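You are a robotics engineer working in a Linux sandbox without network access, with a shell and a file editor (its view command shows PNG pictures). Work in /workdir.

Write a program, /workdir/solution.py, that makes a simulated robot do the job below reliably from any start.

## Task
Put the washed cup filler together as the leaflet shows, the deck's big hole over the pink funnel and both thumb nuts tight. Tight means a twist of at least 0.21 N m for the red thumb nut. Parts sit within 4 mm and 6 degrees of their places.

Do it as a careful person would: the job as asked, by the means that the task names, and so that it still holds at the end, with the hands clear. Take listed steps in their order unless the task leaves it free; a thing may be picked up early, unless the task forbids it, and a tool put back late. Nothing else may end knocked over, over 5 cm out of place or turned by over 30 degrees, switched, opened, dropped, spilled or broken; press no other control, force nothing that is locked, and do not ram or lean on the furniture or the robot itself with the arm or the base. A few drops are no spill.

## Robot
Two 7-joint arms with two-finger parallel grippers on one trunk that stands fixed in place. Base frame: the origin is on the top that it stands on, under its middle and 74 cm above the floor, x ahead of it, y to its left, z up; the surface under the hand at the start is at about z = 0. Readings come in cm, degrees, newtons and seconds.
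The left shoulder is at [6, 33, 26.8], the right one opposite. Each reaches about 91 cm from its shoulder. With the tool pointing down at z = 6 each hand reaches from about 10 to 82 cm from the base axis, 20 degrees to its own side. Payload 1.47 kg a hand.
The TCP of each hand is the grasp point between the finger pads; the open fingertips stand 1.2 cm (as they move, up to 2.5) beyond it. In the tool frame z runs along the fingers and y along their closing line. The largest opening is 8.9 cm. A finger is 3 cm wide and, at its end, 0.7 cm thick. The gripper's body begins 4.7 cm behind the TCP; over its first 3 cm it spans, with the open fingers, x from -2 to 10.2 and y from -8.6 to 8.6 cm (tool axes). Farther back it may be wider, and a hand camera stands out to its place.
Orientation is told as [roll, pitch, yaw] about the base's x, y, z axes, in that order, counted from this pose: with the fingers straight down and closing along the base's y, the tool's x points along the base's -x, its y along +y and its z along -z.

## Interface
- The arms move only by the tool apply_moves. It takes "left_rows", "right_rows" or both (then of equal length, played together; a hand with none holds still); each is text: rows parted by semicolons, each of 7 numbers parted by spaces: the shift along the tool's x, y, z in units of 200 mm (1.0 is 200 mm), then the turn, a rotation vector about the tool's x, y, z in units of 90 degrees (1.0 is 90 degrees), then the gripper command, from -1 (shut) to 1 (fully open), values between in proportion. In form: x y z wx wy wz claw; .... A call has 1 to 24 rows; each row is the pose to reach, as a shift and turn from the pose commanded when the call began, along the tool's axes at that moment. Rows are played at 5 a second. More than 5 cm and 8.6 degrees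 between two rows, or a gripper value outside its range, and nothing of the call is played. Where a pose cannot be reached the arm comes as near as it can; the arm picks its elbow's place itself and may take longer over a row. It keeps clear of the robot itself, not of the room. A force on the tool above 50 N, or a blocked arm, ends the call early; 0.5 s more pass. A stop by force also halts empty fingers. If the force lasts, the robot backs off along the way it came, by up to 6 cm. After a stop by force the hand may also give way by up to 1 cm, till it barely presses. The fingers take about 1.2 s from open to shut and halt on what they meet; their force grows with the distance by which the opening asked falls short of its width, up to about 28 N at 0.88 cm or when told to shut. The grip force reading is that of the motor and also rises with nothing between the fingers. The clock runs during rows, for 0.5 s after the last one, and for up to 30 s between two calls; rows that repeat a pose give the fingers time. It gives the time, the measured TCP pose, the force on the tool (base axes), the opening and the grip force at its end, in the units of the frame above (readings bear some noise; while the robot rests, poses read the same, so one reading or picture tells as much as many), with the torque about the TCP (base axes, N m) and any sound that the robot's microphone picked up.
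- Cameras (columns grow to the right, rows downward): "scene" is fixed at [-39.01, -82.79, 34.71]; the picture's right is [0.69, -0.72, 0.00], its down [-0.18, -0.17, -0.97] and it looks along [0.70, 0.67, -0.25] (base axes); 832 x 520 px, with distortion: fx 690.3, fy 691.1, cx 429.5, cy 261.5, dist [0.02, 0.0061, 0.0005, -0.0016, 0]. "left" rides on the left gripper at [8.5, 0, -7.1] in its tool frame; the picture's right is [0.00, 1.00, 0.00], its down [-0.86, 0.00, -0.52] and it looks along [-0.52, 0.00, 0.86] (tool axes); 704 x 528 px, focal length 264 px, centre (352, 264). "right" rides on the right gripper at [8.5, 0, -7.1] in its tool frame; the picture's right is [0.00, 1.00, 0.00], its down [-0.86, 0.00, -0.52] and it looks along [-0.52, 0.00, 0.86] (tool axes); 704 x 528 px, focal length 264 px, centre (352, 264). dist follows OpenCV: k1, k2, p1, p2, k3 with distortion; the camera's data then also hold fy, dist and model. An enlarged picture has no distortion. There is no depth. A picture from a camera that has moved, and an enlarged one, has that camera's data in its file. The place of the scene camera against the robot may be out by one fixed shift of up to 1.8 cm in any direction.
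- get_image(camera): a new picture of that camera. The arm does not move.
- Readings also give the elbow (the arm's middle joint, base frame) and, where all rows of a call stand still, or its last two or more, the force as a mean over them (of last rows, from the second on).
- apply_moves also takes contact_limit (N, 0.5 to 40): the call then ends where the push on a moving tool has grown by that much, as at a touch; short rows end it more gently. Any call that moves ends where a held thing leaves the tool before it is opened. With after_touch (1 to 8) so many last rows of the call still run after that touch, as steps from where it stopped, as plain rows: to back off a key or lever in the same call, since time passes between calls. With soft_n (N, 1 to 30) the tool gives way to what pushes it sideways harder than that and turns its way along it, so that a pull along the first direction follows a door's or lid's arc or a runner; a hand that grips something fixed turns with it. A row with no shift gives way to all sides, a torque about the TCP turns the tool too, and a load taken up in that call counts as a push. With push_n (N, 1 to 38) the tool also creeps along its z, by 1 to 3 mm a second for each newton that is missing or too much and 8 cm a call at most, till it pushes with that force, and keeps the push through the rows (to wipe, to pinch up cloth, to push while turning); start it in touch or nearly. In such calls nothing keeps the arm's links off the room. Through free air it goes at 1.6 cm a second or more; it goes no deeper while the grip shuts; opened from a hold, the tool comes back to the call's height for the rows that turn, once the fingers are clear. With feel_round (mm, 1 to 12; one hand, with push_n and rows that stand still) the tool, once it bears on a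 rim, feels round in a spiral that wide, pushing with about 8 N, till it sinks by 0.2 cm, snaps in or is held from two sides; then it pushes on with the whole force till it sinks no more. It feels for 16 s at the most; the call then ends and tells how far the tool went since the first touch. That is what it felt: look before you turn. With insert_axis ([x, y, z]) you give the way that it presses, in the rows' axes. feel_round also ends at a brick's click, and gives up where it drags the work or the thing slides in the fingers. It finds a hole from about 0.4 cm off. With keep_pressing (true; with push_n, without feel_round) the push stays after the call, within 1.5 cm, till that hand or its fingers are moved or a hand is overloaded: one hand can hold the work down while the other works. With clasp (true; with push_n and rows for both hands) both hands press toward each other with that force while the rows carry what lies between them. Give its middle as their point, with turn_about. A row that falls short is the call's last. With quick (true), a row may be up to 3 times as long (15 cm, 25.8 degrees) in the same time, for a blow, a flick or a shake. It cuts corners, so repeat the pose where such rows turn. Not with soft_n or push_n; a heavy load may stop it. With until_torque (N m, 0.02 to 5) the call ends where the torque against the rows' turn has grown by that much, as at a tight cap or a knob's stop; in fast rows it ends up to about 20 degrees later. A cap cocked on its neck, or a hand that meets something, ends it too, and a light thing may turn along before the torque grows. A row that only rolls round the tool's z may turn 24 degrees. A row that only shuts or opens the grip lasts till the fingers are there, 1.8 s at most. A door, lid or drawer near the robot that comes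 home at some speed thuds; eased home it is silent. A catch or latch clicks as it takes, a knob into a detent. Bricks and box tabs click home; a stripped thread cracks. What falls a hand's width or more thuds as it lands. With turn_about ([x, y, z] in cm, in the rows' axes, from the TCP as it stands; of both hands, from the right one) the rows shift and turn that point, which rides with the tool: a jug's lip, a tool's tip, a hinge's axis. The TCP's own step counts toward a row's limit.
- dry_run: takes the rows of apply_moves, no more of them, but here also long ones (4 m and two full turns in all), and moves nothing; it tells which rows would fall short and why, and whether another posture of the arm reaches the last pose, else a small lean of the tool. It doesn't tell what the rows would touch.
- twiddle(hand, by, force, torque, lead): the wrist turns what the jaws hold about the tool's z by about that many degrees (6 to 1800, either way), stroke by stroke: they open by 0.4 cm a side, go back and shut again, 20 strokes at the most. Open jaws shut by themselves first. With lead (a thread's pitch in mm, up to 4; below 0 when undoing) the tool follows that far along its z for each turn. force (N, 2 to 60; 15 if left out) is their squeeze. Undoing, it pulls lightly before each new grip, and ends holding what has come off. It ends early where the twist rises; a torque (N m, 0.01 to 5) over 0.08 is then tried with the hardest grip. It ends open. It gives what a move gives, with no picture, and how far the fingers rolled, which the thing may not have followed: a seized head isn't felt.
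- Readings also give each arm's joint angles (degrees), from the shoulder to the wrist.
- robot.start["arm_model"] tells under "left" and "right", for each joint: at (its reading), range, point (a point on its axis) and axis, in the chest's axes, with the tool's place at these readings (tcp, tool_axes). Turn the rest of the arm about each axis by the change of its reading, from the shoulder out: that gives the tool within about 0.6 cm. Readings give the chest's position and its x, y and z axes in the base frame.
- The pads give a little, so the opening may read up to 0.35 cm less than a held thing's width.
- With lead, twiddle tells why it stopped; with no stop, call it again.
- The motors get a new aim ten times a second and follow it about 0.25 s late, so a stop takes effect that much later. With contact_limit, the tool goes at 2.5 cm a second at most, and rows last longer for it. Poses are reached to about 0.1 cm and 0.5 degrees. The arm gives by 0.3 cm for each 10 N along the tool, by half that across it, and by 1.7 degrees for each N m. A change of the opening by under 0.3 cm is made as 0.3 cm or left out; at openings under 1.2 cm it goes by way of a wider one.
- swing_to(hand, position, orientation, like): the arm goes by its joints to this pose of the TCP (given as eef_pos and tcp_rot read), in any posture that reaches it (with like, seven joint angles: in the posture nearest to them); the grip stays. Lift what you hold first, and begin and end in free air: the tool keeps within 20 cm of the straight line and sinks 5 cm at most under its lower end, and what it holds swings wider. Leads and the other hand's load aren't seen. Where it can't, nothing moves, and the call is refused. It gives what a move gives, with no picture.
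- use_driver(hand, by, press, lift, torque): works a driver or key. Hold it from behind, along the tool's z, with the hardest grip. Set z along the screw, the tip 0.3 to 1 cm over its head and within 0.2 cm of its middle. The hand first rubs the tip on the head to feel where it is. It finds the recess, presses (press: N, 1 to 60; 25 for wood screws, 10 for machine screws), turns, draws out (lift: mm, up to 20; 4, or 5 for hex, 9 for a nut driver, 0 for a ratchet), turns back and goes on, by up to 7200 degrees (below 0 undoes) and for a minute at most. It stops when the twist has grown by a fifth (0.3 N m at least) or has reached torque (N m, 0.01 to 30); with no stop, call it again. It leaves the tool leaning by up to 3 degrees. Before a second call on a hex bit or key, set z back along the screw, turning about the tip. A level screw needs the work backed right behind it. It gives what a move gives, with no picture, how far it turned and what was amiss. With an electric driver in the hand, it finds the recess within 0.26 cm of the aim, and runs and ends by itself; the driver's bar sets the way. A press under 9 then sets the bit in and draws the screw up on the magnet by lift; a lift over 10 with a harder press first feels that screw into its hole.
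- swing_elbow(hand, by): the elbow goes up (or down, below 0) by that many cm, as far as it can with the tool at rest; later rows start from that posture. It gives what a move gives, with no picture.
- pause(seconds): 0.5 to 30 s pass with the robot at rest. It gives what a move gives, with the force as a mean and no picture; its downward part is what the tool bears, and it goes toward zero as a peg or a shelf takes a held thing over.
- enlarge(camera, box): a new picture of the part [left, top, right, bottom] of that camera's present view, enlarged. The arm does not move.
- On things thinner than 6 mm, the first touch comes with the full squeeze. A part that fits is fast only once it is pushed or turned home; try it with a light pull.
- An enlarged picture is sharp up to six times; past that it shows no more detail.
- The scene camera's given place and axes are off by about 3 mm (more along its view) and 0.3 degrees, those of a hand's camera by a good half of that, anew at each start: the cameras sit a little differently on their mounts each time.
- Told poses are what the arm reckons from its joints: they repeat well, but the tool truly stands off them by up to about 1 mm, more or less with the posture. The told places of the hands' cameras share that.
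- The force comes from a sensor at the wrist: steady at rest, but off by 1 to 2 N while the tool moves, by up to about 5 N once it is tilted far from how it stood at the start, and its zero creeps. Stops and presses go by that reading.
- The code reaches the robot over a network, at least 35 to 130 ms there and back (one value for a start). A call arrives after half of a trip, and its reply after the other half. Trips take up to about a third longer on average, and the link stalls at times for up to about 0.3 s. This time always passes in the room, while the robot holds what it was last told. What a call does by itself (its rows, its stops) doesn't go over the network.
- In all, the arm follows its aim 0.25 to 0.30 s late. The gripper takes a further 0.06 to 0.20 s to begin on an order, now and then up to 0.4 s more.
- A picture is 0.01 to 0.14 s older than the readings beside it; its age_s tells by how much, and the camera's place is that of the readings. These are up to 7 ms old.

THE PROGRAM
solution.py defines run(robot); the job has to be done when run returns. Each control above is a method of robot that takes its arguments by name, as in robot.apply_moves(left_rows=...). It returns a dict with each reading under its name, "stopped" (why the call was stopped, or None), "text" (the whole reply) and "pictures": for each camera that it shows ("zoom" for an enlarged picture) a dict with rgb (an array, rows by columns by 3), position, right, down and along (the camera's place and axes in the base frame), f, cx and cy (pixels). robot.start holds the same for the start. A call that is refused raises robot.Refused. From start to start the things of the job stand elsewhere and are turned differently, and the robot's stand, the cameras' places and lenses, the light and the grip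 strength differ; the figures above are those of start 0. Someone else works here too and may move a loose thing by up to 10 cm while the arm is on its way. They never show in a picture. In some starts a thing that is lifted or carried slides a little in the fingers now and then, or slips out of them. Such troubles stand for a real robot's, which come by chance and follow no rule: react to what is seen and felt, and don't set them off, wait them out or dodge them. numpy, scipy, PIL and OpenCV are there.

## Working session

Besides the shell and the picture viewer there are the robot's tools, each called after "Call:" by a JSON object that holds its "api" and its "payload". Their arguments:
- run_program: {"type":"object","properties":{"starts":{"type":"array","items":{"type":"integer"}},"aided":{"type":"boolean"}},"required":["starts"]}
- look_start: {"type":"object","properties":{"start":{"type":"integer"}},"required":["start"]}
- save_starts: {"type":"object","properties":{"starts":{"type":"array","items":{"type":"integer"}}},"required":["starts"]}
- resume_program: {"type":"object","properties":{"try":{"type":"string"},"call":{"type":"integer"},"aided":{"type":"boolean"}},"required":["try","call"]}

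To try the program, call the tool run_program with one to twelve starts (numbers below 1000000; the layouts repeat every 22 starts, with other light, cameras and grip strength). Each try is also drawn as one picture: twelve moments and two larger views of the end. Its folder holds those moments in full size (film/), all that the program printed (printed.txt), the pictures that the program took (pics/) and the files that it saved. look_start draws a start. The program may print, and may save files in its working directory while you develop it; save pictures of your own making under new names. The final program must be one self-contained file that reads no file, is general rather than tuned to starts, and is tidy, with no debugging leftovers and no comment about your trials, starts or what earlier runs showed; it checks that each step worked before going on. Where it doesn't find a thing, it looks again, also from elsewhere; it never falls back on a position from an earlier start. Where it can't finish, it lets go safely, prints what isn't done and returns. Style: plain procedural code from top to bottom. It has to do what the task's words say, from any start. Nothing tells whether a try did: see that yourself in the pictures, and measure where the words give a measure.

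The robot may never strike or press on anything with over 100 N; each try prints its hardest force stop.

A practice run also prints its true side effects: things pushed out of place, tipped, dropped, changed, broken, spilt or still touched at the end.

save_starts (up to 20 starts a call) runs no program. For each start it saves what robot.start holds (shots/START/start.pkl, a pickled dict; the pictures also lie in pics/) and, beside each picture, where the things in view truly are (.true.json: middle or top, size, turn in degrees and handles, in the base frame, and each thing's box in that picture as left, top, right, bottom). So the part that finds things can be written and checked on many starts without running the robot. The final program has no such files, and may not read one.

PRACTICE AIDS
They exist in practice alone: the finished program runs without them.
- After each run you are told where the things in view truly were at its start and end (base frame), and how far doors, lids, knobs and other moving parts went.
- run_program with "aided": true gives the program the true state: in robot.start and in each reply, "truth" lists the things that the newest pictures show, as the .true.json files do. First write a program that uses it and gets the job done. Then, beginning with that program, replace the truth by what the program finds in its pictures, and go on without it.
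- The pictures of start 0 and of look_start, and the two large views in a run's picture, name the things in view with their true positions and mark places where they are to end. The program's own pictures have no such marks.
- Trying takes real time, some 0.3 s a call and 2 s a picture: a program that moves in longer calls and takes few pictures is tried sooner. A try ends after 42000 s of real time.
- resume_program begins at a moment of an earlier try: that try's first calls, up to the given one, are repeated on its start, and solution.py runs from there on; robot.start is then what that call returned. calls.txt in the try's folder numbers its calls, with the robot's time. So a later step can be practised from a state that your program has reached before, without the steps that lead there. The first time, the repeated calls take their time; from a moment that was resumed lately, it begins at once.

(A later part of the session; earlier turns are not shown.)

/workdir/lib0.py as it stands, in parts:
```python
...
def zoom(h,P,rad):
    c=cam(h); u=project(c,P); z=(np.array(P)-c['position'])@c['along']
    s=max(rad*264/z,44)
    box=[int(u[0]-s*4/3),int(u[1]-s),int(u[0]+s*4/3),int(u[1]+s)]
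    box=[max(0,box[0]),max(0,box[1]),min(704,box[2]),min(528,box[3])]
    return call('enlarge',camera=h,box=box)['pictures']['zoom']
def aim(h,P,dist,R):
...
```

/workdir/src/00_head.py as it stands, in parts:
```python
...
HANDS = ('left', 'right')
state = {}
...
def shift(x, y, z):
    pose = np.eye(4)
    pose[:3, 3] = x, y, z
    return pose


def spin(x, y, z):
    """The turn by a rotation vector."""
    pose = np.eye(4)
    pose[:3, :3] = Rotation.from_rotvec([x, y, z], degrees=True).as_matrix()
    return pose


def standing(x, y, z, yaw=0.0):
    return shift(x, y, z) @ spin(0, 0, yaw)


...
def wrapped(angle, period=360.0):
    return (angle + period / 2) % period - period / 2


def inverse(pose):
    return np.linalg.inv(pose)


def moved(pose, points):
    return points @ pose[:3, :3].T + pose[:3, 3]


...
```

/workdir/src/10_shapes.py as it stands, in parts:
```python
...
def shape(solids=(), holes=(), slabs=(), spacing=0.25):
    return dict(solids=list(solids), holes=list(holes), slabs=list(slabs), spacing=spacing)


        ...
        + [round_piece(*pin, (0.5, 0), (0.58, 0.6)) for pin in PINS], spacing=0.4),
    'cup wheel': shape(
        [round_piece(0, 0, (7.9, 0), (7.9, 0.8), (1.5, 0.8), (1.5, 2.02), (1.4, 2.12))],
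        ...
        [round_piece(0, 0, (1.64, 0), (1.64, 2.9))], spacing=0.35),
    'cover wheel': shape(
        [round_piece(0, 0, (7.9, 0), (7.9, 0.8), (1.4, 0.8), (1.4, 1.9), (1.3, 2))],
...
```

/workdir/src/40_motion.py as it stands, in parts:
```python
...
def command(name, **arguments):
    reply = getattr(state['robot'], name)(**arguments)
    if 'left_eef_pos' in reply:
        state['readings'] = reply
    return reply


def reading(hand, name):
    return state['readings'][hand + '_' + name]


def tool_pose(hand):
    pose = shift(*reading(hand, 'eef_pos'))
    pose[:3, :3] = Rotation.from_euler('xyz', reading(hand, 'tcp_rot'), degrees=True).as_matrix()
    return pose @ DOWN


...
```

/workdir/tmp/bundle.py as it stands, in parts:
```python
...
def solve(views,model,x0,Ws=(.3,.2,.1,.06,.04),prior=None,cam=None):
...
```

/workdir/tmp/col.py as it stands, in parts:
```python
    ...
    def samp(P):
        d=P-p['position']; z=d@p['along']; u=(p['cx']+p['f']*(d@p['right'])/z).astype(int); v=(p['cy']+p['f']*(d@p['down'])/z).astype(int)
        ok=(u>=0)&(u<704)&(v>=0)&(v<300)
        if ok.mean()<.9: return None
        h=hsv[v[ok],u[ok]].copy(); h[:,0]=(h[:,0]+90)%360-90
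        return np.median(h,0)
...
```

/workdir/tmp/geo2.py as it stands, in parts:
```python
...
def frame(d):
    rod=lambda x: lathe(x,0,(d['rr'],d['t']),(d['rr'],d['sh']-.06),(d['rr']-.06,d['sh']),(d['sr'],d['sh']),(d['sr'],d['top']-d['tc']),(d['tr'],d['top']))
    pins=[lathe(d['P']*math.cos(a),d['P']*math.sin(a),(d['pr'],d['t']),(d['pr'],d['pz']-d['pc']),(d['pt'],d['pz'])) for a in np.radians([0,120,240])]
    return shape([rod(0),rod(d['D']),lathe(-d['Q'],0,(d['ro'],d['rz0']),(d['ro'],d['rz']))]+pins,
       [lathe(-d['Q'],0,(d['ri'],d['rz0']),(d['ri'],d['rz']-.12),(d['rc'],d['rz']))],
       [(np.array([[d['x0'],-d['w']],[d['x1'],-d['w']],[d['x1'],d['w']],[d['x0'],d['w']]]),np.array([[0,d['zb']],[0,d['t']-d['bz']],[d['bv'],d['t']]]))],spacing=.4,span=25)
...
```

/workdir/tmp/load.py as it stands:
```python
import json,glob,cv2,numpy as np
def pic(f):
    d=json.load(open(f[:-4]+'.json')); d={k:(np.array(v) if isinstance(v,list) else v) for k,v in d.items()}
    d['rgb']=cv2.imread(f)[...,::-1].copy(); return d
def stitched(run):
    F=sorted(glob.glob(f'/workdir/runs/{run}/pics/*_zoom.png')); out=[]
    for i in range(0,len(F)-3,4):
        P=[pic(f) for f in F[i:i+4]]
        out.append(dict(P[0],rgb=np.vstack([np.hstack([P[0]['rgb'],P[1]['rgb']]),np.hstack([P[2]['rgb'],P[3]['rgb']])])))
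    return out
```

```bash
cd /workdir && cat > src/20_edges.py <<'E'
# ---------------------------------------------------------------- a part's edges, as a camera sees them

def inside(shape, points, slack=0.012):
    """Which points, given in the shape's own frame, lie within its material."""
    x, y, z = points[..., 0], points[..., 1], points[..., 2]
    filled = np.zeros(x.shape, bool)
    for cx, cy, outline in shape['solids']:
        radius = np.interp(z, outline[:, 1], outline[:, 0], left=0, right=0)
        filled |= np.hypot(x - cx, y - cy) < radius - slack
    for corners, outline in shape['slabs']:
        inset = np.interp(z, outline[:, 1], outline[:, 0], left=np.inf, right=np.inf)
        within = np.ones(x.shape, bool)
        for a, b in zip(corners, np.roll(corners, -1, 0)):
            along = (b - a) / np.linalg.norm(b - a)
            within &= along[0] * (y - a[1]) - along[1] * (x - a[0]) > inset + slack
        filled |= within
    for cx, cy, outline in shape['holes']:
        radius = np.interp(z, outline[:, 1], outline[:, 0], left=-1, right=-1)
        filled &= np.hypot(x - cx, y - cy) > radius + slack
    return filled


def segment(a, b, spacing):
    """Points along a straight edge, each with the edge's direction."""
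    a, b = np.array(a, float), np.array(b, float)
    length = np.linalg.norm(b - a)
    count = max(3, int(length / spacing))
    share = ((np.arange(count) + 0.5) / count)[:, None]
    return np.hstack([a + (b - a) * share, np.tile((b - a) / length, (count, 1))])


def circle(cx, cy, z, radius, spacing):
    """Points round a level circle, each with the edge's direction."""
    angle = np.linspace(0, 2 * np.pi, max(14, int(2 * np.pi * radius / spacing)), endpoint=False)
    cos, sin = np.cos(angle), np.sin(angle)
    return np.stack([cx + radius * cos, cy + radius * sin, z + 0 * cos, -sin, cos, 0 * cos], 1)


def all_edges(shape, eye):
    """Every rim of the shape, and the flanks of its round pieces as seen from the eye."""
    spacing = shape['spacing']
    edges = []
    for cx, cy, outline in shape['solids'] + shape['holes']:
        edges += [circle(cx, cy, z, radius, spacing) for radius, z in outline]
    for cx, cy, outline in shape['solids']:
        away = math.hypot(eye[0] - cx, eye[1] - cy)
        toward = math.atan2(eye[1] - cy, eye[0] - cx)
        for (r0, z0), (r1, z1) in zip(outline[:-1], outline[1:]):
            at_eye = r0 + (r1 - r0) * (eye[2] - z0) / (z1 - z0)
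            if z1 - z0 > 1.0 and abs(at_eye) < 0.9 * away:
                for side in (-1, 1):
                    a = toward + side * math.acos(at_eye / away)
                    edges.append(segment([cx + r0 * math.cos(a), cy + r0 * math.sin(a), z0],
                                         [cx + r1 * math.cos(a), cy + r1 * math.sin(a), z1], spacing))
    for corners, outline in shape['slabs']:
        for inset, z in outline:
            rim = corners - inset * np.sign(corners)
            edges += [segment([*a, z], [*b, z], spacing) for a, b in zip(rim, np.roll(rim, -1, 0))]
    return np.vstack(edges)


def crossing(box, points, eye):
    """From which share of the way to the eye, and up to which, each point's ray runs within the box."""
    with np.errstate(divide='ignore', invalid='ignore'):
        shares = (box[:, None] - points) / (eye - points)
    return np.maximum(np.nanmax(shares.min(0), 1), 0), np.minimum(np.nanmin(shares.max(0), 1), 1)


def hidden(part, points, eye):
    """Which points the part hides from the eye."""
    back = inverse(part['pose'])
    points, eye = moved(back, points), moved(back, eye)
    first, last = crossing(BOUNDS[part['kind']], points, eye)
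    hit = last > first
    if hit.any():
        ray = eye - points[hit]
        length = np.linalg.norm(ray, axis=1)
        steps = np.concatenate([[0.04, 0.08, 0.15, 0.25], np.arange(0.4, ((last - first)[hit] * length).max(), 0.35)])
        shares = first[hit, None] + steps / length[:, None]
        hit[hit] = inside(SHAPES[part['kind']], points[hit, None] + ray[:, None] * shares[..., None]).any(1)
    return hit


def bounds(shape):
    points = all_edges(shape, [0, 0, 0])[:, :3]
    return np.array([points.min(0), points.max(0)])


BOUNDS = {kind: bounds(SHAPES[kind]) for kind in SHAPES}


def fingertip(width):
    """How far the fingertips stand beyond the TCP at that opening."""
    return math.sqrt(5.5 ** 2 - (width / 2 - 0.9) ** 2) - 3.0


def gripper_boxes(width):
    """The gripper at that opening, as boxes in the tool's frame. The last is the camera."""
    tip, half = fingertip(width), width / 2
    boxes = []
    for low, high, out in ((1.2, 0, 0.75), (4, 1.2, 1.5), (5.2, 4, 2.6), (6.4, 5.2, 3.8), (9, 6.4, 5)):
        out = min(half + out, 8.6)
        boxes += [[(-1.5, half, tip - low), (1.5, out, tip - high)], [(-1.5, -out, tip - low), (1.5, -half, tip - high)]]
    boxes += [[(-2, -5.2, -16), (3.6, 5.2, -4.8)], [(-5.7, -3, -12), (-2, 3, -7.7)], [(3.6, -2, -14), (8, 2, -10)],
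              [(7.3, -2.5, -12), (10.2, 2.5, -5.5)]]
    return np.array(boxes, float)


def project(view, points):
    """Pixels and depths of points in the base frame."""
    local = (points - view['camera'][:3, 3]) @ view['camera'][:3, :3]
    depth = np.maximum(local[..., 2], 0.1)
    return view['centre'] + view['f'] * local[..., :2] / depth[..., None], depth


def in_sight(view, points):
    """Which points lie in the picture and are not behind the gripper."""
    pixels = project(view, points)[0]
    seen = ((pixels > 3) & (pixels < np.array(view['rgb'].shape[1::-1]) - 3)).all(1)
    back = inverse(view['tool'])
    for box in gripper_boxes(view['width'])[:-1]:
        first, last = crossing(box, moved(back, points), moved(back, view['camera'][:3, 3]))
        seen &= last < first + 0.02
    return seen


def seen_edges(view, part, others=()):
    """The part's edge points, in its own frame, that the view should show."""
    eye = view['camera'][:3, 3]
    edges = all_edges(SHAPES[part['kind']], moved(inverse(part['pose']), eye))
    edges = edges[in_sight(view, moved(part['pose'], edges[:, :3]))]
    for thing in [part, *others]:
        edges = edges[~hidden(thing, moved(part['pose'], edges[:, :3]), eye)]
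    return edges


E
cat > src/30_vision.py <<'E'
# ---------------------------------------------------------------- pictures, and fitting parts to them

WIDTH, HEIGHT, DIRECTIONS = 704, 528, 12
GREY = (0, 180, 0, 0.27)
COLOURS = {  # hue, its tolerance, least and most saturation
    'frame': GREY, 'deck': GREY, 'cup wheel': GREY, 'bridge': GREY, 'hopper': (0, 180, 0, 0.4),
    'funnel': (-18, 12, 0.45, 1), 'leg': (224, 16, 0.25, 1), 'tube': (20, 10, 0.62, 1),
    'cover wheel': (128, 38, 0.14, 1), 'nut': (2, 9, 0.42, 1), 'table': (30, 9, 0.25, 0.64)}


def camera_pose(picture):
    pose = shift(*picture['position'])
    pose[:3, :3] = np.stack([picture['right'], picture['down'], picture['along']], 1)
    return pose


def make_view(hand, picture, width):
    told = camera_pose(picture)
    soft = cv2.GaussianBlur(np.sqrt(picture['rgb'].astype(np.float32)) * 16, (0, 0), 1.1)
    return dict(rgb=picture['rgb'], f=picture['f'], centre=np.array([picture['cx'], picture['cy']]), width=width,
                told=told, camera=told @ state['camera error'][hand], tool=told @ inverse(state['mount'][hand]),
                slopes=(cv2.Sobel(soft, -1, 1, 0) / 8, cv2.Sobel(soft, -1, 0, 1) / 8))


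def look(hand, points=None):
    """The hand camera's whole picture, or that part of it which holds the points, enlarged."""
    box = [0, 0, WIDTH, HEIGHT]
    if points is not None:
        whole = dict(camera=tool_pose(hand) @ state['mount'][hand], f=state['f'][hand], centre=np.array(box[2:]) / 2)
        pixels = np.clip(project(whole, points)[0], 0, box[2:])
        low, high = pixels.min(0), pixels.max(0)
        size = np.array(box[2:]) * np.clip(((high - low + 16) / box[2:]).max(), 1 / 6, 1)
        corner = np.clip((low + high - size) / 2, 0, box[2:] - size)
        box = [int(value) for value in (*corner, *(corner + size))]
    picture = command('enlarge', camera=hand, box=box)['pictures']['zoom']
    return make_view(hand, picture, reading(hand, 'grip_width'))


def look_at(hand, part, margin=0.8):
    points = moved(part['pose'], all_edges(SHAPES[part['kind']], [0, 0, 0])[:, :3])
    return look(hand, np.vstack([points + step for step in np.vstack([np.eye(3), -np.eye(3)]) * margin]))


def pixel_values(image, pixels, *layer):
    columns = np.clip(pixels[..., 0].astype(int), 0, image.shape[-1] - 1)
    rows = np.clip(pixels[..., 1].astype(int), 0, image.shape[-2] - 1)
    return image[(*layer, rows, columns)]


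def colour_mask(view, kind):
    if 'hsv' not in view:
        view['hsv'] = cv2.cvtColor(cv2.GaussianBlur(view['rgb'].astype(np.float32) / 255, (0, 0), 1), cv2.COLOR_RGB2HSV)
    hue, tolerance, least, most = COLOURS[kind]
    saturation = view['hsv'][..., 1]
    return (abs(wrapped(view['hsv'][..., 0] - hue)) <= tolerance) & (saturation >= least) & (saturation <= most)


def edge_distances(view):
    """For each direction, the distance of every pixel from the nearest edge that runs across it."""
    if 'distances' not in view:
        strongest = (view['slopes'][0] ** 2 + view['slopes'][1] ** 2).argmax(2)[..., None]
        dx, dy = (np.take_along_axis(slope, strongest, 2)[..., 0] for slope in view['slopes'])
        edges = cv2.Canny((dx * 50).astype(np.int16), (dy * 50).astype(np.int16), 90, 170, L2gradient=True) > 0
        direction = np.arctan2(dy, dx) / np.pi * DIRECTIONS
        view['distances'] = np.stack([
            cv2.distanceTransform(np.uint8(~edges | (abs(wrapped(direction - k, DIRECTIONS)) > 1.2)), cv2.DIST_L2, 3)
            for k in range(DIRECTIONS)])
        view['distances'][:, [0, -1]] = view['distances'][:, :, [0, -1]] = 1e3
    return view['distances']


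def placed_many(poses, points):
    return points @ poses[:, :3, :3].transpose(0, 2, 1) + poses[:, None, :3, 3]


def nearness(view, edges, poses, slack):
    """For each pose, how closely the edges then lie on edges of the picture, from 0 to 1."""
    scores = []
    for some in np.array_split(poses, len(poses) // 2000 + 1):
        pixels, depth = project(view, placed_many(some, edges[:, :3]))
        along = project(view, placed_many(some, edges[:, :3] + 0.05 * edges[:, 3:]))[0] - pixels
        across = np.rint(np.arctan2(along[..., 0], -along[..., 1]) / np.pi * DIRECTIONS).astype(int) % DIRECTIONS
        distance = pixel_values(edge_distances(view), pixels, across)
        scores.append(np.maximum(0, 1 - distance / (1.5 + slack * view['f'] / depth)).mean(1))
    return np.concatenate(scores)


def twisted(axes, twists):
    """The motions, in the base frame, by shifts along the axes and turns about them."""
    twists = np.atleast_2d(twists)
    motions = np.tile(np.eye(4), (len(twists), 1, 1))
    motions[:, :3, :3] = Rotation.from_rotvec(twists[:, 3:], degrees=True).as_matrix()
    motions[:, :3, 3] = twists[:, :3]
    return axes @ motions @ inverse(axes)


def thinned(points, count):
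    return points[np.linspace(0, len(points) - 1, min(count, len(points))).astype(int)]


def rough_fit(view, part, axes, spread, others=()):
    """The part's pose, searched for within that spread along and about the axes."""
    edges = thinned(seen_edges(view, part, others), 160)
    pose = part['pose']
    if len(edges) > 10:
        chance = np.random.default_rng(0)
        for scale in (1, 0.45, 0.2):
            twists = chance.uniform(-1, 1, (1200, 6)) * spread * scale
            twists[0] = 0
            poses = twisted(axes, twists) @ pose
            pose = poses[nearness(view, edges, poses, 0.1 + 0.3 * scale * max(spread[:3])).argmax()]
    return pose


def edge_planes(view, edges, pose, reach):
    """Seeks each edge point's edge in the picture, within that reach.

    Returns which were found, the normals of the planes through the camera and the found edges, and cm a pixel.
    """
    pixels, depth = project(view, moved(pose, edges[:, :3]))
    along = project(view, moved(pose, edges[:, :3] + 0.01 * edges[:, 3:]))[0] - pixels
    along /= np.linalg.norm(along, axis=1)[:, None] + 1e-12
    across = along[:, ::-1] * [1, -1]
    grain = depth / view['f']
    limit = np.maximum(reach / grain, 1.5)[:, None]
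    steps = np.linspace(-1, 1, 2 * int(min(limit.max() * 3, 80)) + 3) * (limit + 0.4)
    x, y = ((pixels[:, k, None] + across[:, k, None] * steps - 0.5).astype(np.float32) for k in (0, 1))
    dx, dy = (cv2.remap(slope, x, y, cv2.INTER_CUBIC) for slope in view['slopes'])
    rise, skew = (np.linalg.norm(dx * way[:, None, :1] + dy * way[:, None, 1:], axis=2) for way in (across, along))
    peaks = (rise > np.roll(rise, 1, 1)) & (rise >= np.roll(rise, -1, 1)) & (rise > 2.2 * skew) & (rise > 2)
    peaks[:, [0, -1]] = False
    best = (peaks * rise / (rise + 4) * np.exp(-1.4 * (steps / limit) ** 2)).argmax(1)
    spots = pixels + across * steps[np.arange(len(best)), best][:, None]
    rays = np.c_[(spots - view['centre']) / view['f'], np.ones(len(spots))]
    normals = np.cross(rays, np.c_[along, np.zeros(len(along))]) @ view['camera'][:3, :3].T
    return peaks.any(1), normals / (np.linalg.norm(normals, axis=1)[:, None] + 1e-12), grain


def leverage(axes, points, normals):
    """How far a shift along, or a turn about, each of the axes moves each point along its normal."""
    local, normals = moved(inverse(axes), points), normals @ axes[:3, :3]
    return np.hstack([normals, np.radians(np.cross(local, normals))])


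def misses(view, edges, pose, reach):
    """The edge points that were found, their normals, their distances from the found edges, and their weights."""
    found, normals, grain = edge_planes(view, edges, pose, reach)
    points, normals = moved(pose, edges[found, :3]), normals[found]
    distances = ((points - view['camera'][:3, 3]) * normals).sum(1)
    blur = np.hypot(0.04, 1.5 * grain[found])
    return points, normals, distances, 1 / (blur ** 2 * (1 + (distances / np.maximum(reach / 2.5, grain[found])) ** 2))


def fine_fit(views, part, axes, spread, others=(), reaches=(0.4, 0.25, 0.15, 0.08)):
    """The pose that lays the part's edges on those of the pictures, and the share of edges that it finds there."""
    sights = [(view, seen_edges(view, part, others)) for view in views]
    sights = [(view, edges) for view, edges in sights if len(edges) > 8]
    if not sights:
        return part['pose'], 0.0
    stiffness, twist, pose = 1 / (np.square(spread) + 1e-10), np.zeros(6), part['pose']
    for reach in np.repeat(reaches, 2):
        points, normals, distances, weights = map(np.concatenate, zip(*(misses(*sight, pose, reach) for sight in sights)))
        lever = leverage(axes, points, normals)
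        twist = twist - np.linalg.solve(lever.T @ (lever * weights[:, None]) + np.diag(stiffness),
                                        lever.T @ (weights * distances) + stiffness * twist)
        pose = twisted(axes, twist)[0] @ part['pose']
    return pose, np.concatenate([edge_planes(*sight, pose, 0.06)[0] for sight in sights]).mean()


E
cat > src/35_search.py <<'E'
# ---------------------------------------------------------------- finding loose parts

COUNTS = {'frame': 1, 'funnel': 1, 'leg': 3, 'deck': 1, 'cup wheel': 1, 'tube': 6, 'cover wheel': 1, 'bridge': 1,
          'nut': 2, 'hopper': 1}
PERIODS = {'frame': 360, 'deck': 360, 'cup wheel': 60, 'cover wheel': 60, 'bridge': 180}
RACK = 1.2


def skin(kind):
    """Points spread through the part's material."""
    points = np.random.default_rng(0).uniform(*BOUNDS[kind], (3000, 3))
    return points[inside(SHAPES[kind], points, 0.06)][:40]


SKINS = {kind: skin(kind) for kind in SHAPES}


def colour_share(view, kind, poses):
    return pixel_values(colour_mask(view, kind), project(view, placed_many(poses, SKINS[kind]))[0]).mean(1)


def rests(kind):
    """The ways in which the part may stand on the table, each with the turn after which it looks the same."""
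    return [(shift(0, 0, RACK if kind == 'leg' else 0), PERIODS.get(kind, 0))]


def candidates(view, kind, area):
    """Poses within the area (x and y from, x and y to) at which the view may show such a part, likeliest first."""
    step = np.clip(np.ptp(BOUNDS[kind][:, 0]) / 20, 0.3, 0.9)
    grid = np.mgrid[area[0]:area[2]:step, area[1]:area[3]:step, 0:1].reshape(3, -1).T
    grid = grid[in_sight(view, grid + [0, 0, 1])]
    found = []
    for rest, period in rests(kind):
        eye = np.array([0, 0.1, 60])
        edges = all_edges(SHAPES[kind], moved(inverse(rest), eye))
        edges = thinned(edges[~hidden(dict(kind=kind, pose=rest), moved(rest, edges[:, :3]), eye)], 90)
        turns = np.array([spin(0, 0, yaw) @ rest for yaw in np.arange(0, period or 1, 8 if period > 60 else 7.5)])
        poses = np.tile(rest, (len(grid), 1, 1))
        poses[:, :3, 3] += grid
        places = grid[colour_share(view, kind, poses) > (0.35 if period > 60 else 0.45)]
        if len(places):
            poses = np.tile(turns, (len(places), 1, 1))
            poses[:, :3, 3] += np.repeat(places, len(turns), 0)
            shares = colour_share(view, kind, poses)
            poses, shares = poses[shares > 0.45], shares[shares > 0.45]
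            scores = nearness(view, edges, poses, step) * np.sqrt(shares)
            for _ in range(COUNTS[kind] + 3):
                if len(scores) and scores.max() > 0.2:
                    found.append((scores.max(), poses[scores.argmax()]))
                    apart = np.linalg.norm(poses[:, :2, 3] - found[-1][1][:2, 3], axis=1) > BOUNDS[kind][1, 1] * 1.2
                    poses, scores = poses[apart], scores[apart]
    return sorted(found, key=lambda entry: -entry[0])


def examine(view, part, others=(), spread=0.8):
    """Fits a part that stands on the table to a view. Returns its pose and how well that fits."""
    axes = shift(*part['pose'][:3, 3])
    turn = 8 if part['kind'] in PERIODS else 0
    pose = rough_fit(view, part, axes, [spread, spread, 0, 0, 0, turn], others)
    return fine_fit([view], dict(part, pose=pose), axes, [2, 2, 0.01, 0, 0, turn], others)


E
cat > tmp/off.py <<'E'
import sys,time,pickle; sys.path.insert(0,'/workdir/tmp')
for f in ('00_head','10_shapes','20_edges','30_vision','35_search'): exec(open(f'/workdir/src/{f}.py').read())
from load import *
np.set_printoptions(precision=2,suppress=True,linewidth=200)
NAMES={'filler frame':'frame','filler funnel':'funnel','filler leg':'leg','filler deck':'deck','cup wheel':'cup wheel','portion tube':'tube','cover wheel':'cover wheel','hopper bridge':'bridge','filler hopper':'hopper','red thumb nut':'nut'}
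def true_pose(t):
    k=NAMES[t['name']]; p=standing(*t['centre'][:2],t['foot_top_z'][0],t['yaw']+90)
    return k,(p@shift(-1.6,0,0) if k=='frame' else p)
def truths(s):
    T={}
    for q in (s%22,s%22+22,s%22+44):
        for f in glob.glob(f'/workdir/shots/{q}/pics/*.true.json'):
            for t in json.load(open(f))['things']: T[(t['name'],tuple(t['centre']))]=t
    return [true_pose(t) for t in T.values()]
M=shift(8.55,0,-7.05); M[:3,:3]=np.array([[0,1,0],[-.8557,0,-.5175],[-.5175,0,.8557]]).T
state.update({'camera error':{h:np.eye(4) for h in HANDS},'mount':{h:M for h in HANDS}})
def draw(view,parts,others=(),col=(0,255,255)):
    im=np.ascontiguousarray(view['rgb'][...,::-1])
    for p in parts:
        e=seen_edges(view,p,[o for o in others if o is not p])
        for u in project(view,moved(p['pose'],e[:,:3]))[0]-.5: cv2.circle(im,(int(u[0]*8),int(u[1]*8)),6,col,-1,cv2.LINE_AA,3)
    return im
E
cat > tmp/t1.py <<'E'
exec(open('/workdir/tmp/off.py').read())
for s in (0,3,6):
  T=truths(s)
  for i in (1,4):
    big=stitched(f'010_start{s}')[i]
    small=dict(big,rgb=cv2.resize(big['rgb'],None,fx=.5,fy=.5,interpolation=cv2.INTER_AREA),f=big['f']/2,cx=352,cy=264)
    v=make_view('left',small,8.9); V=make_view('left',big,8.9)
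    print('--',s,i)
    for k in SHAPES:
        t0=time.time(); C=candidates(v,k,(2,-85,70,45)); t1=time.time()
        out=[]
        for sc,p in C:
            q,s2=examine(V,dict(kind=k,pose=p))
            d=min([np.linalg.norm(q[:2,3]-tp[:2,3]) for tk,tp in T if tk==k] or [99])
            out.append('%.2f/%.2f%s'%(sc,s2,'*%.1f'%d if d<1.5 else '(%.0f,%.0f)'%tuple(q[:2,3])))
        print('%-11s %.1f %.1f'%(k,t1-t0,time.time()-t1),*out)
E
python3 tmp/t1.py
```

```text
-- 0 1
frame       0.7 0.6 0.72/0.87*0.1 0.43/0.39(29,45) 0.30/0.27(45,8) 0.28/0.34(24,-23)
funnel      0.2 0.1 0.74/0.96*0.2
leg         0.2 0.3 0.57/0.78*0.3 0.52/0.82*0.3 0.51/0.93*0.3 0.23/0.81*0.3 0.22/0.78*0.3 0.21/0.93*0.3
deck        0.8 0.2 0.85/0.94*0.2 0.61/0.74(43,9) 0.45/0.39(23,46) 0.44/0.18(27,-14)
cup wheel   0.1 0.3 0.83/0.97*0.1 0.43/0.28(28,44) 0.39/0.37(24,8) 0.27/0.10(27,-17)
tube        0.2 0.1 0.70/0.86*0.2 0.68/0.89*0.3 0.34/0.87*0.3
cover wheel 0.0 0.1 0.27/0.28(25,42)
bridge      0.5 0.2 0.52/0.41(44,14) 0.48/0.46(48,10) 0.48/0.21(22,-16) 0.47/0.40(34,45)
nut         0.3 0.1 0.81/0.98(36,28) 0.80/0.97*0.2
hopper      0.1 0.2 0.45/0.34(30,40) 0.40/0.32(26,43) 0.39/0.26(34,44) 0.38/0.38(14,30)
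-- 0 4
frame       1.4 0.6 0.80/0.85*0.5 0.46/0.31(59,-25) 0.44/0.18(63,-36) 0.39/0.28(59,-14)
funnel      0.4 0.0
leg         0.3 0.3 0.25/0.14(46,-73) 0.24/0.37(29,-73) 0.23/0.17(44,-73) 0.23/0.19(52,-73) 0.22/0.14(48,-73) 0.22/0.26(56,-73)
deck        1.8 0.2 0.71/0.91*0.5 0.49/0.70(43,9) 0.47/0.22(59,-34) 0.47/0.24(60,-24)
cup wheel   0.3 0.3 0.66/0.87*0.4 0.41/0.14(58,-28) 0.38/0.35(25,8) 0.38/0.16(56,-18)
tube        0.4 0.3 0.72/0.84*0.7 0.68/0.89*0.5 0.66/0.80*0.3 0.64/0.84*0.6 0.64/0.81*0.4 0.63/0.84*0.6
cover wheel 0.1 0.1 0.74/0.94*0.4 0.26/0.24(11,-65)
bridge      1.3 0.2 0.65/0.94*0.4 0.57/0.25(54,-28) 0.53/0.21(54,-32) 0.49/0.35(53,-25)
nut         0.4 0.1 0.64/0.96(37,28) 0.64/0.94*0.4
hopper      0.2 0.2 0.66/0.74*0.3 0.41/0.21(57,-21) 0.40/0.20(56,-32) 0.37/0.42(15,-30)
-- 3 1
frame       0.5 0.6 0.52/0.35(35,43) 0.50/0.90*0.1 0.28/0.25(5,28) 0.26/0.22(2,5)
funnel      0.3 0.1 0.73/0.98*0.3
leg         0.2 0.2 0.52/0.69*0.3 0.51/0.92*0.2 0.50/0.73*0.2 0.22/0.73*0.2
deck        0.8 0.2 0.76/0.91*0.2 0.59/0.73(43,2) 0.52/0.34(29,42) 0.37/0.17(31,-19)
cup wheel   0.1 0.2 0.79/0.92*0.2 0.48/0.31(29,45) 0.39/0.26(36,38) 0.38/0.36(21,3)
tube        0.3 0.1 0.48/0.65*0.1 0.28/0.59*0.1
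cover wheel 0.0 0.1 0.33/0.26(33,41)
bridge      0.6 0.2 0.54/0.49(24,42) 0.50/0.38(40,41) 0.49/0.38(35,42) 0.49/0.46(29,42)
nut         0.3 0.1 0.81/0.91(38,25) 0.78/0.94(39,16)
hopper      0.1 0.2 0.42/0.30(35,35) 0.41/0.27(32,44) 0.39/0.42(14,30) 0.35/0.24(45,6)
-- 3 4
frame       1.2 0.6 0.68/0.87*0.2 0.45/0.24(64,-30) 0.37/0.19(68,-40) 0.33/0.35(64,-19)
funnel      0.4 0.0
leg         0.3 0.3 0.71/0.95*0.2 0.67/0.96*0.2 0.65/0.94*0.2 0.26/0.96*0.2 0.25/0.28(58,-75) 0.24/0.94*0.2
deck        1.4 0.2 0.71/0.93*0.2 0.58/0.73(43,3) 0.48/0.22(63,-33) 0.42/0.12(33,-19)
cup wheel   0.2 0.2 0.82/0.92*0.1 0.43/0.15(62,-35) 0.39/0.36(21,4) 0.33/0.15(63,-25)
tube        0.3 0.3 0.69/0.88*0.2 0.68/0.87*0.3 0.68/0.89*0.4 0.67/0.86*0.3 0.66/0.88*0.3 0.64/0.86*0.4
cover wheel 0.1 0.1 0.71/0.93*0.3
bridge      1.3 0.2 0.66/0.95*0.4 0.52/0.33(59,-37) 0.49/0.41(47,-1) 0.48/0.23(61,-40)
nut         0.3 0.1 0.69/0.94(38,25) 0.64/0.98(39,16)
hopper      0.2 0.2 0.58/0.71*0.4 0.38/0.23(60,-32) 0.38/0.37(14,-30) 0.36/0.29(3,-1)
-- 6 1
frame       0.9 0.6 0.56/0.39(28,27) 0.44/0.33(55,42) 0.43/0.28(24,39) 0.38/0.23(18,32)
funnel      0.2 0.1 0.63/0.95*0.3
leg         0.2 0.2 0.64/0.96*0.3 0.52/0.94*0.3 0.51/0.97*0.3 0.29/0.27(12,4) 0.22/0.26(11,4)
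deck        1.0 0.2 0.74/0.94*0.3 0.55/0.38(23,27) 0.55/0.33(29,34) 0.45/0.72(43,-11)
cup wheel   0.2 0.2 0.56/0.89*0.3 0.53/0.36(24,36) 0.52/0.31(26,26) 0.38/0.35(22,-12)
tube        0.3 0.0
cover wheel 0.0 0.1 0.32/0.28(30,27)
bridge      0.8 0.2 0.63/0.50(29,25) 0.63/0.52(24,25) 0.61/0.46(29,33) 0.58/0.50(35,25)
nut         0.2 0.1 0.73/0.97(29,4) 0.72/0.96(36,9)
hopper      0.1 0.2 0.49/0.33(30,24) 0.47/0.37(27,30) 0.43/0.33(35,23) 0.41/0.44(14,30)
-- 6 4
frame       1.8 0.6 0.79/0.81*0.4 0.47/0.32(59,-24) 0.46/0.29(61,-39) 0.45/0.20(58,-51)
funnel      0.4 0.1 0.64/0.94*0.3
leg         0.3 0.3 0.70/0.96*0.5 0.63/0.69*0.6 0.57/0.77*0.7 0.30/0.77*0.7 0.27/0.46(24,-78) 0.27/0.69*0.6
deck        2.1 0.2 0.77/0.88*0.5 0.58/0.74(43,-11) 0.48/0.32(24,26) 0.47/0.20(60,-23)
cup wheel   0.3 0.3 0.76/0.95*0.3 0.47/0.29(24,25) 0.43/0.18(58,-28) 0.40/0.17(59,-40)
tube        0.4 0.3 0.68/0.84*0.6 0.67/0.87*0.5 0.67/0.87*0.6 0.55/0.68*0.6 0.53/0.87*0.7
cover wheel 0.0 0.1 0.70/0.89*0.4 0.32/0.20(26,22)
bridge      1.5 0.2 0.52/0.44(54,-55) 0.52/0.51(20,27) 0.50/0.47(25,27) 0.49/0.40(48,-10)
nut         0.4 0.1 0.69/0.92(30,4) 0.65/0.91(37,10) 0.22/0.33(49,4)
hopper      0.2 0.2 0.43/0.83*0.6 0.42/0.25(57,-21) 0.40/0.28(35,19) 0.40/0.24(56,-46)
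```

```bash
cd /workdir && cat > tmp/t2.py <<'E'
exec(open('/workdir/tmp/off.py').read())
ims=[]
for s,i in ((0,1),(0,4),(3,1),(3,4),(6,1),(6,4)):
    big=stitched(f'010_start{s}')[i]; V=make_view('left',big,8.9)
    im=np.ascontiguousarray(V['rgb'][...,::-1])
    for z,c in ((0,(255,255,0)),(10,(0,255,255))):
        for x in range(-8,17,4):
            for y in (-4,0,4):
                u=project(V,np.array([x,y,z]))[0]; cv2.circle(im,(int(u[0]),int(u[1])),2,c,-1)
                if y==0: cv2.putText(im,str(x),(int(u[0])+3,int(u[1])),0,.35,c)
    u=project(V,np.array([4,0,6]))[0].astype(int); x0=np.clip(u[0]-150,0,1408-300); y0=np.clip(u[1]-130,0,1056-260)
    ims.append(cv2.resize(im[y0:y0+260,x0:x0+300],None,fx=2,fy=2,interpolation=cv2.INTER_CUBIC))
cv2.imwrite('/workdir/tmp/m1.png',np.vstack([np.hstack(ims[:3]),np.hstack(ims[3:])]))
E
python3 tmp/t2.py
```

```text
(no output)
```

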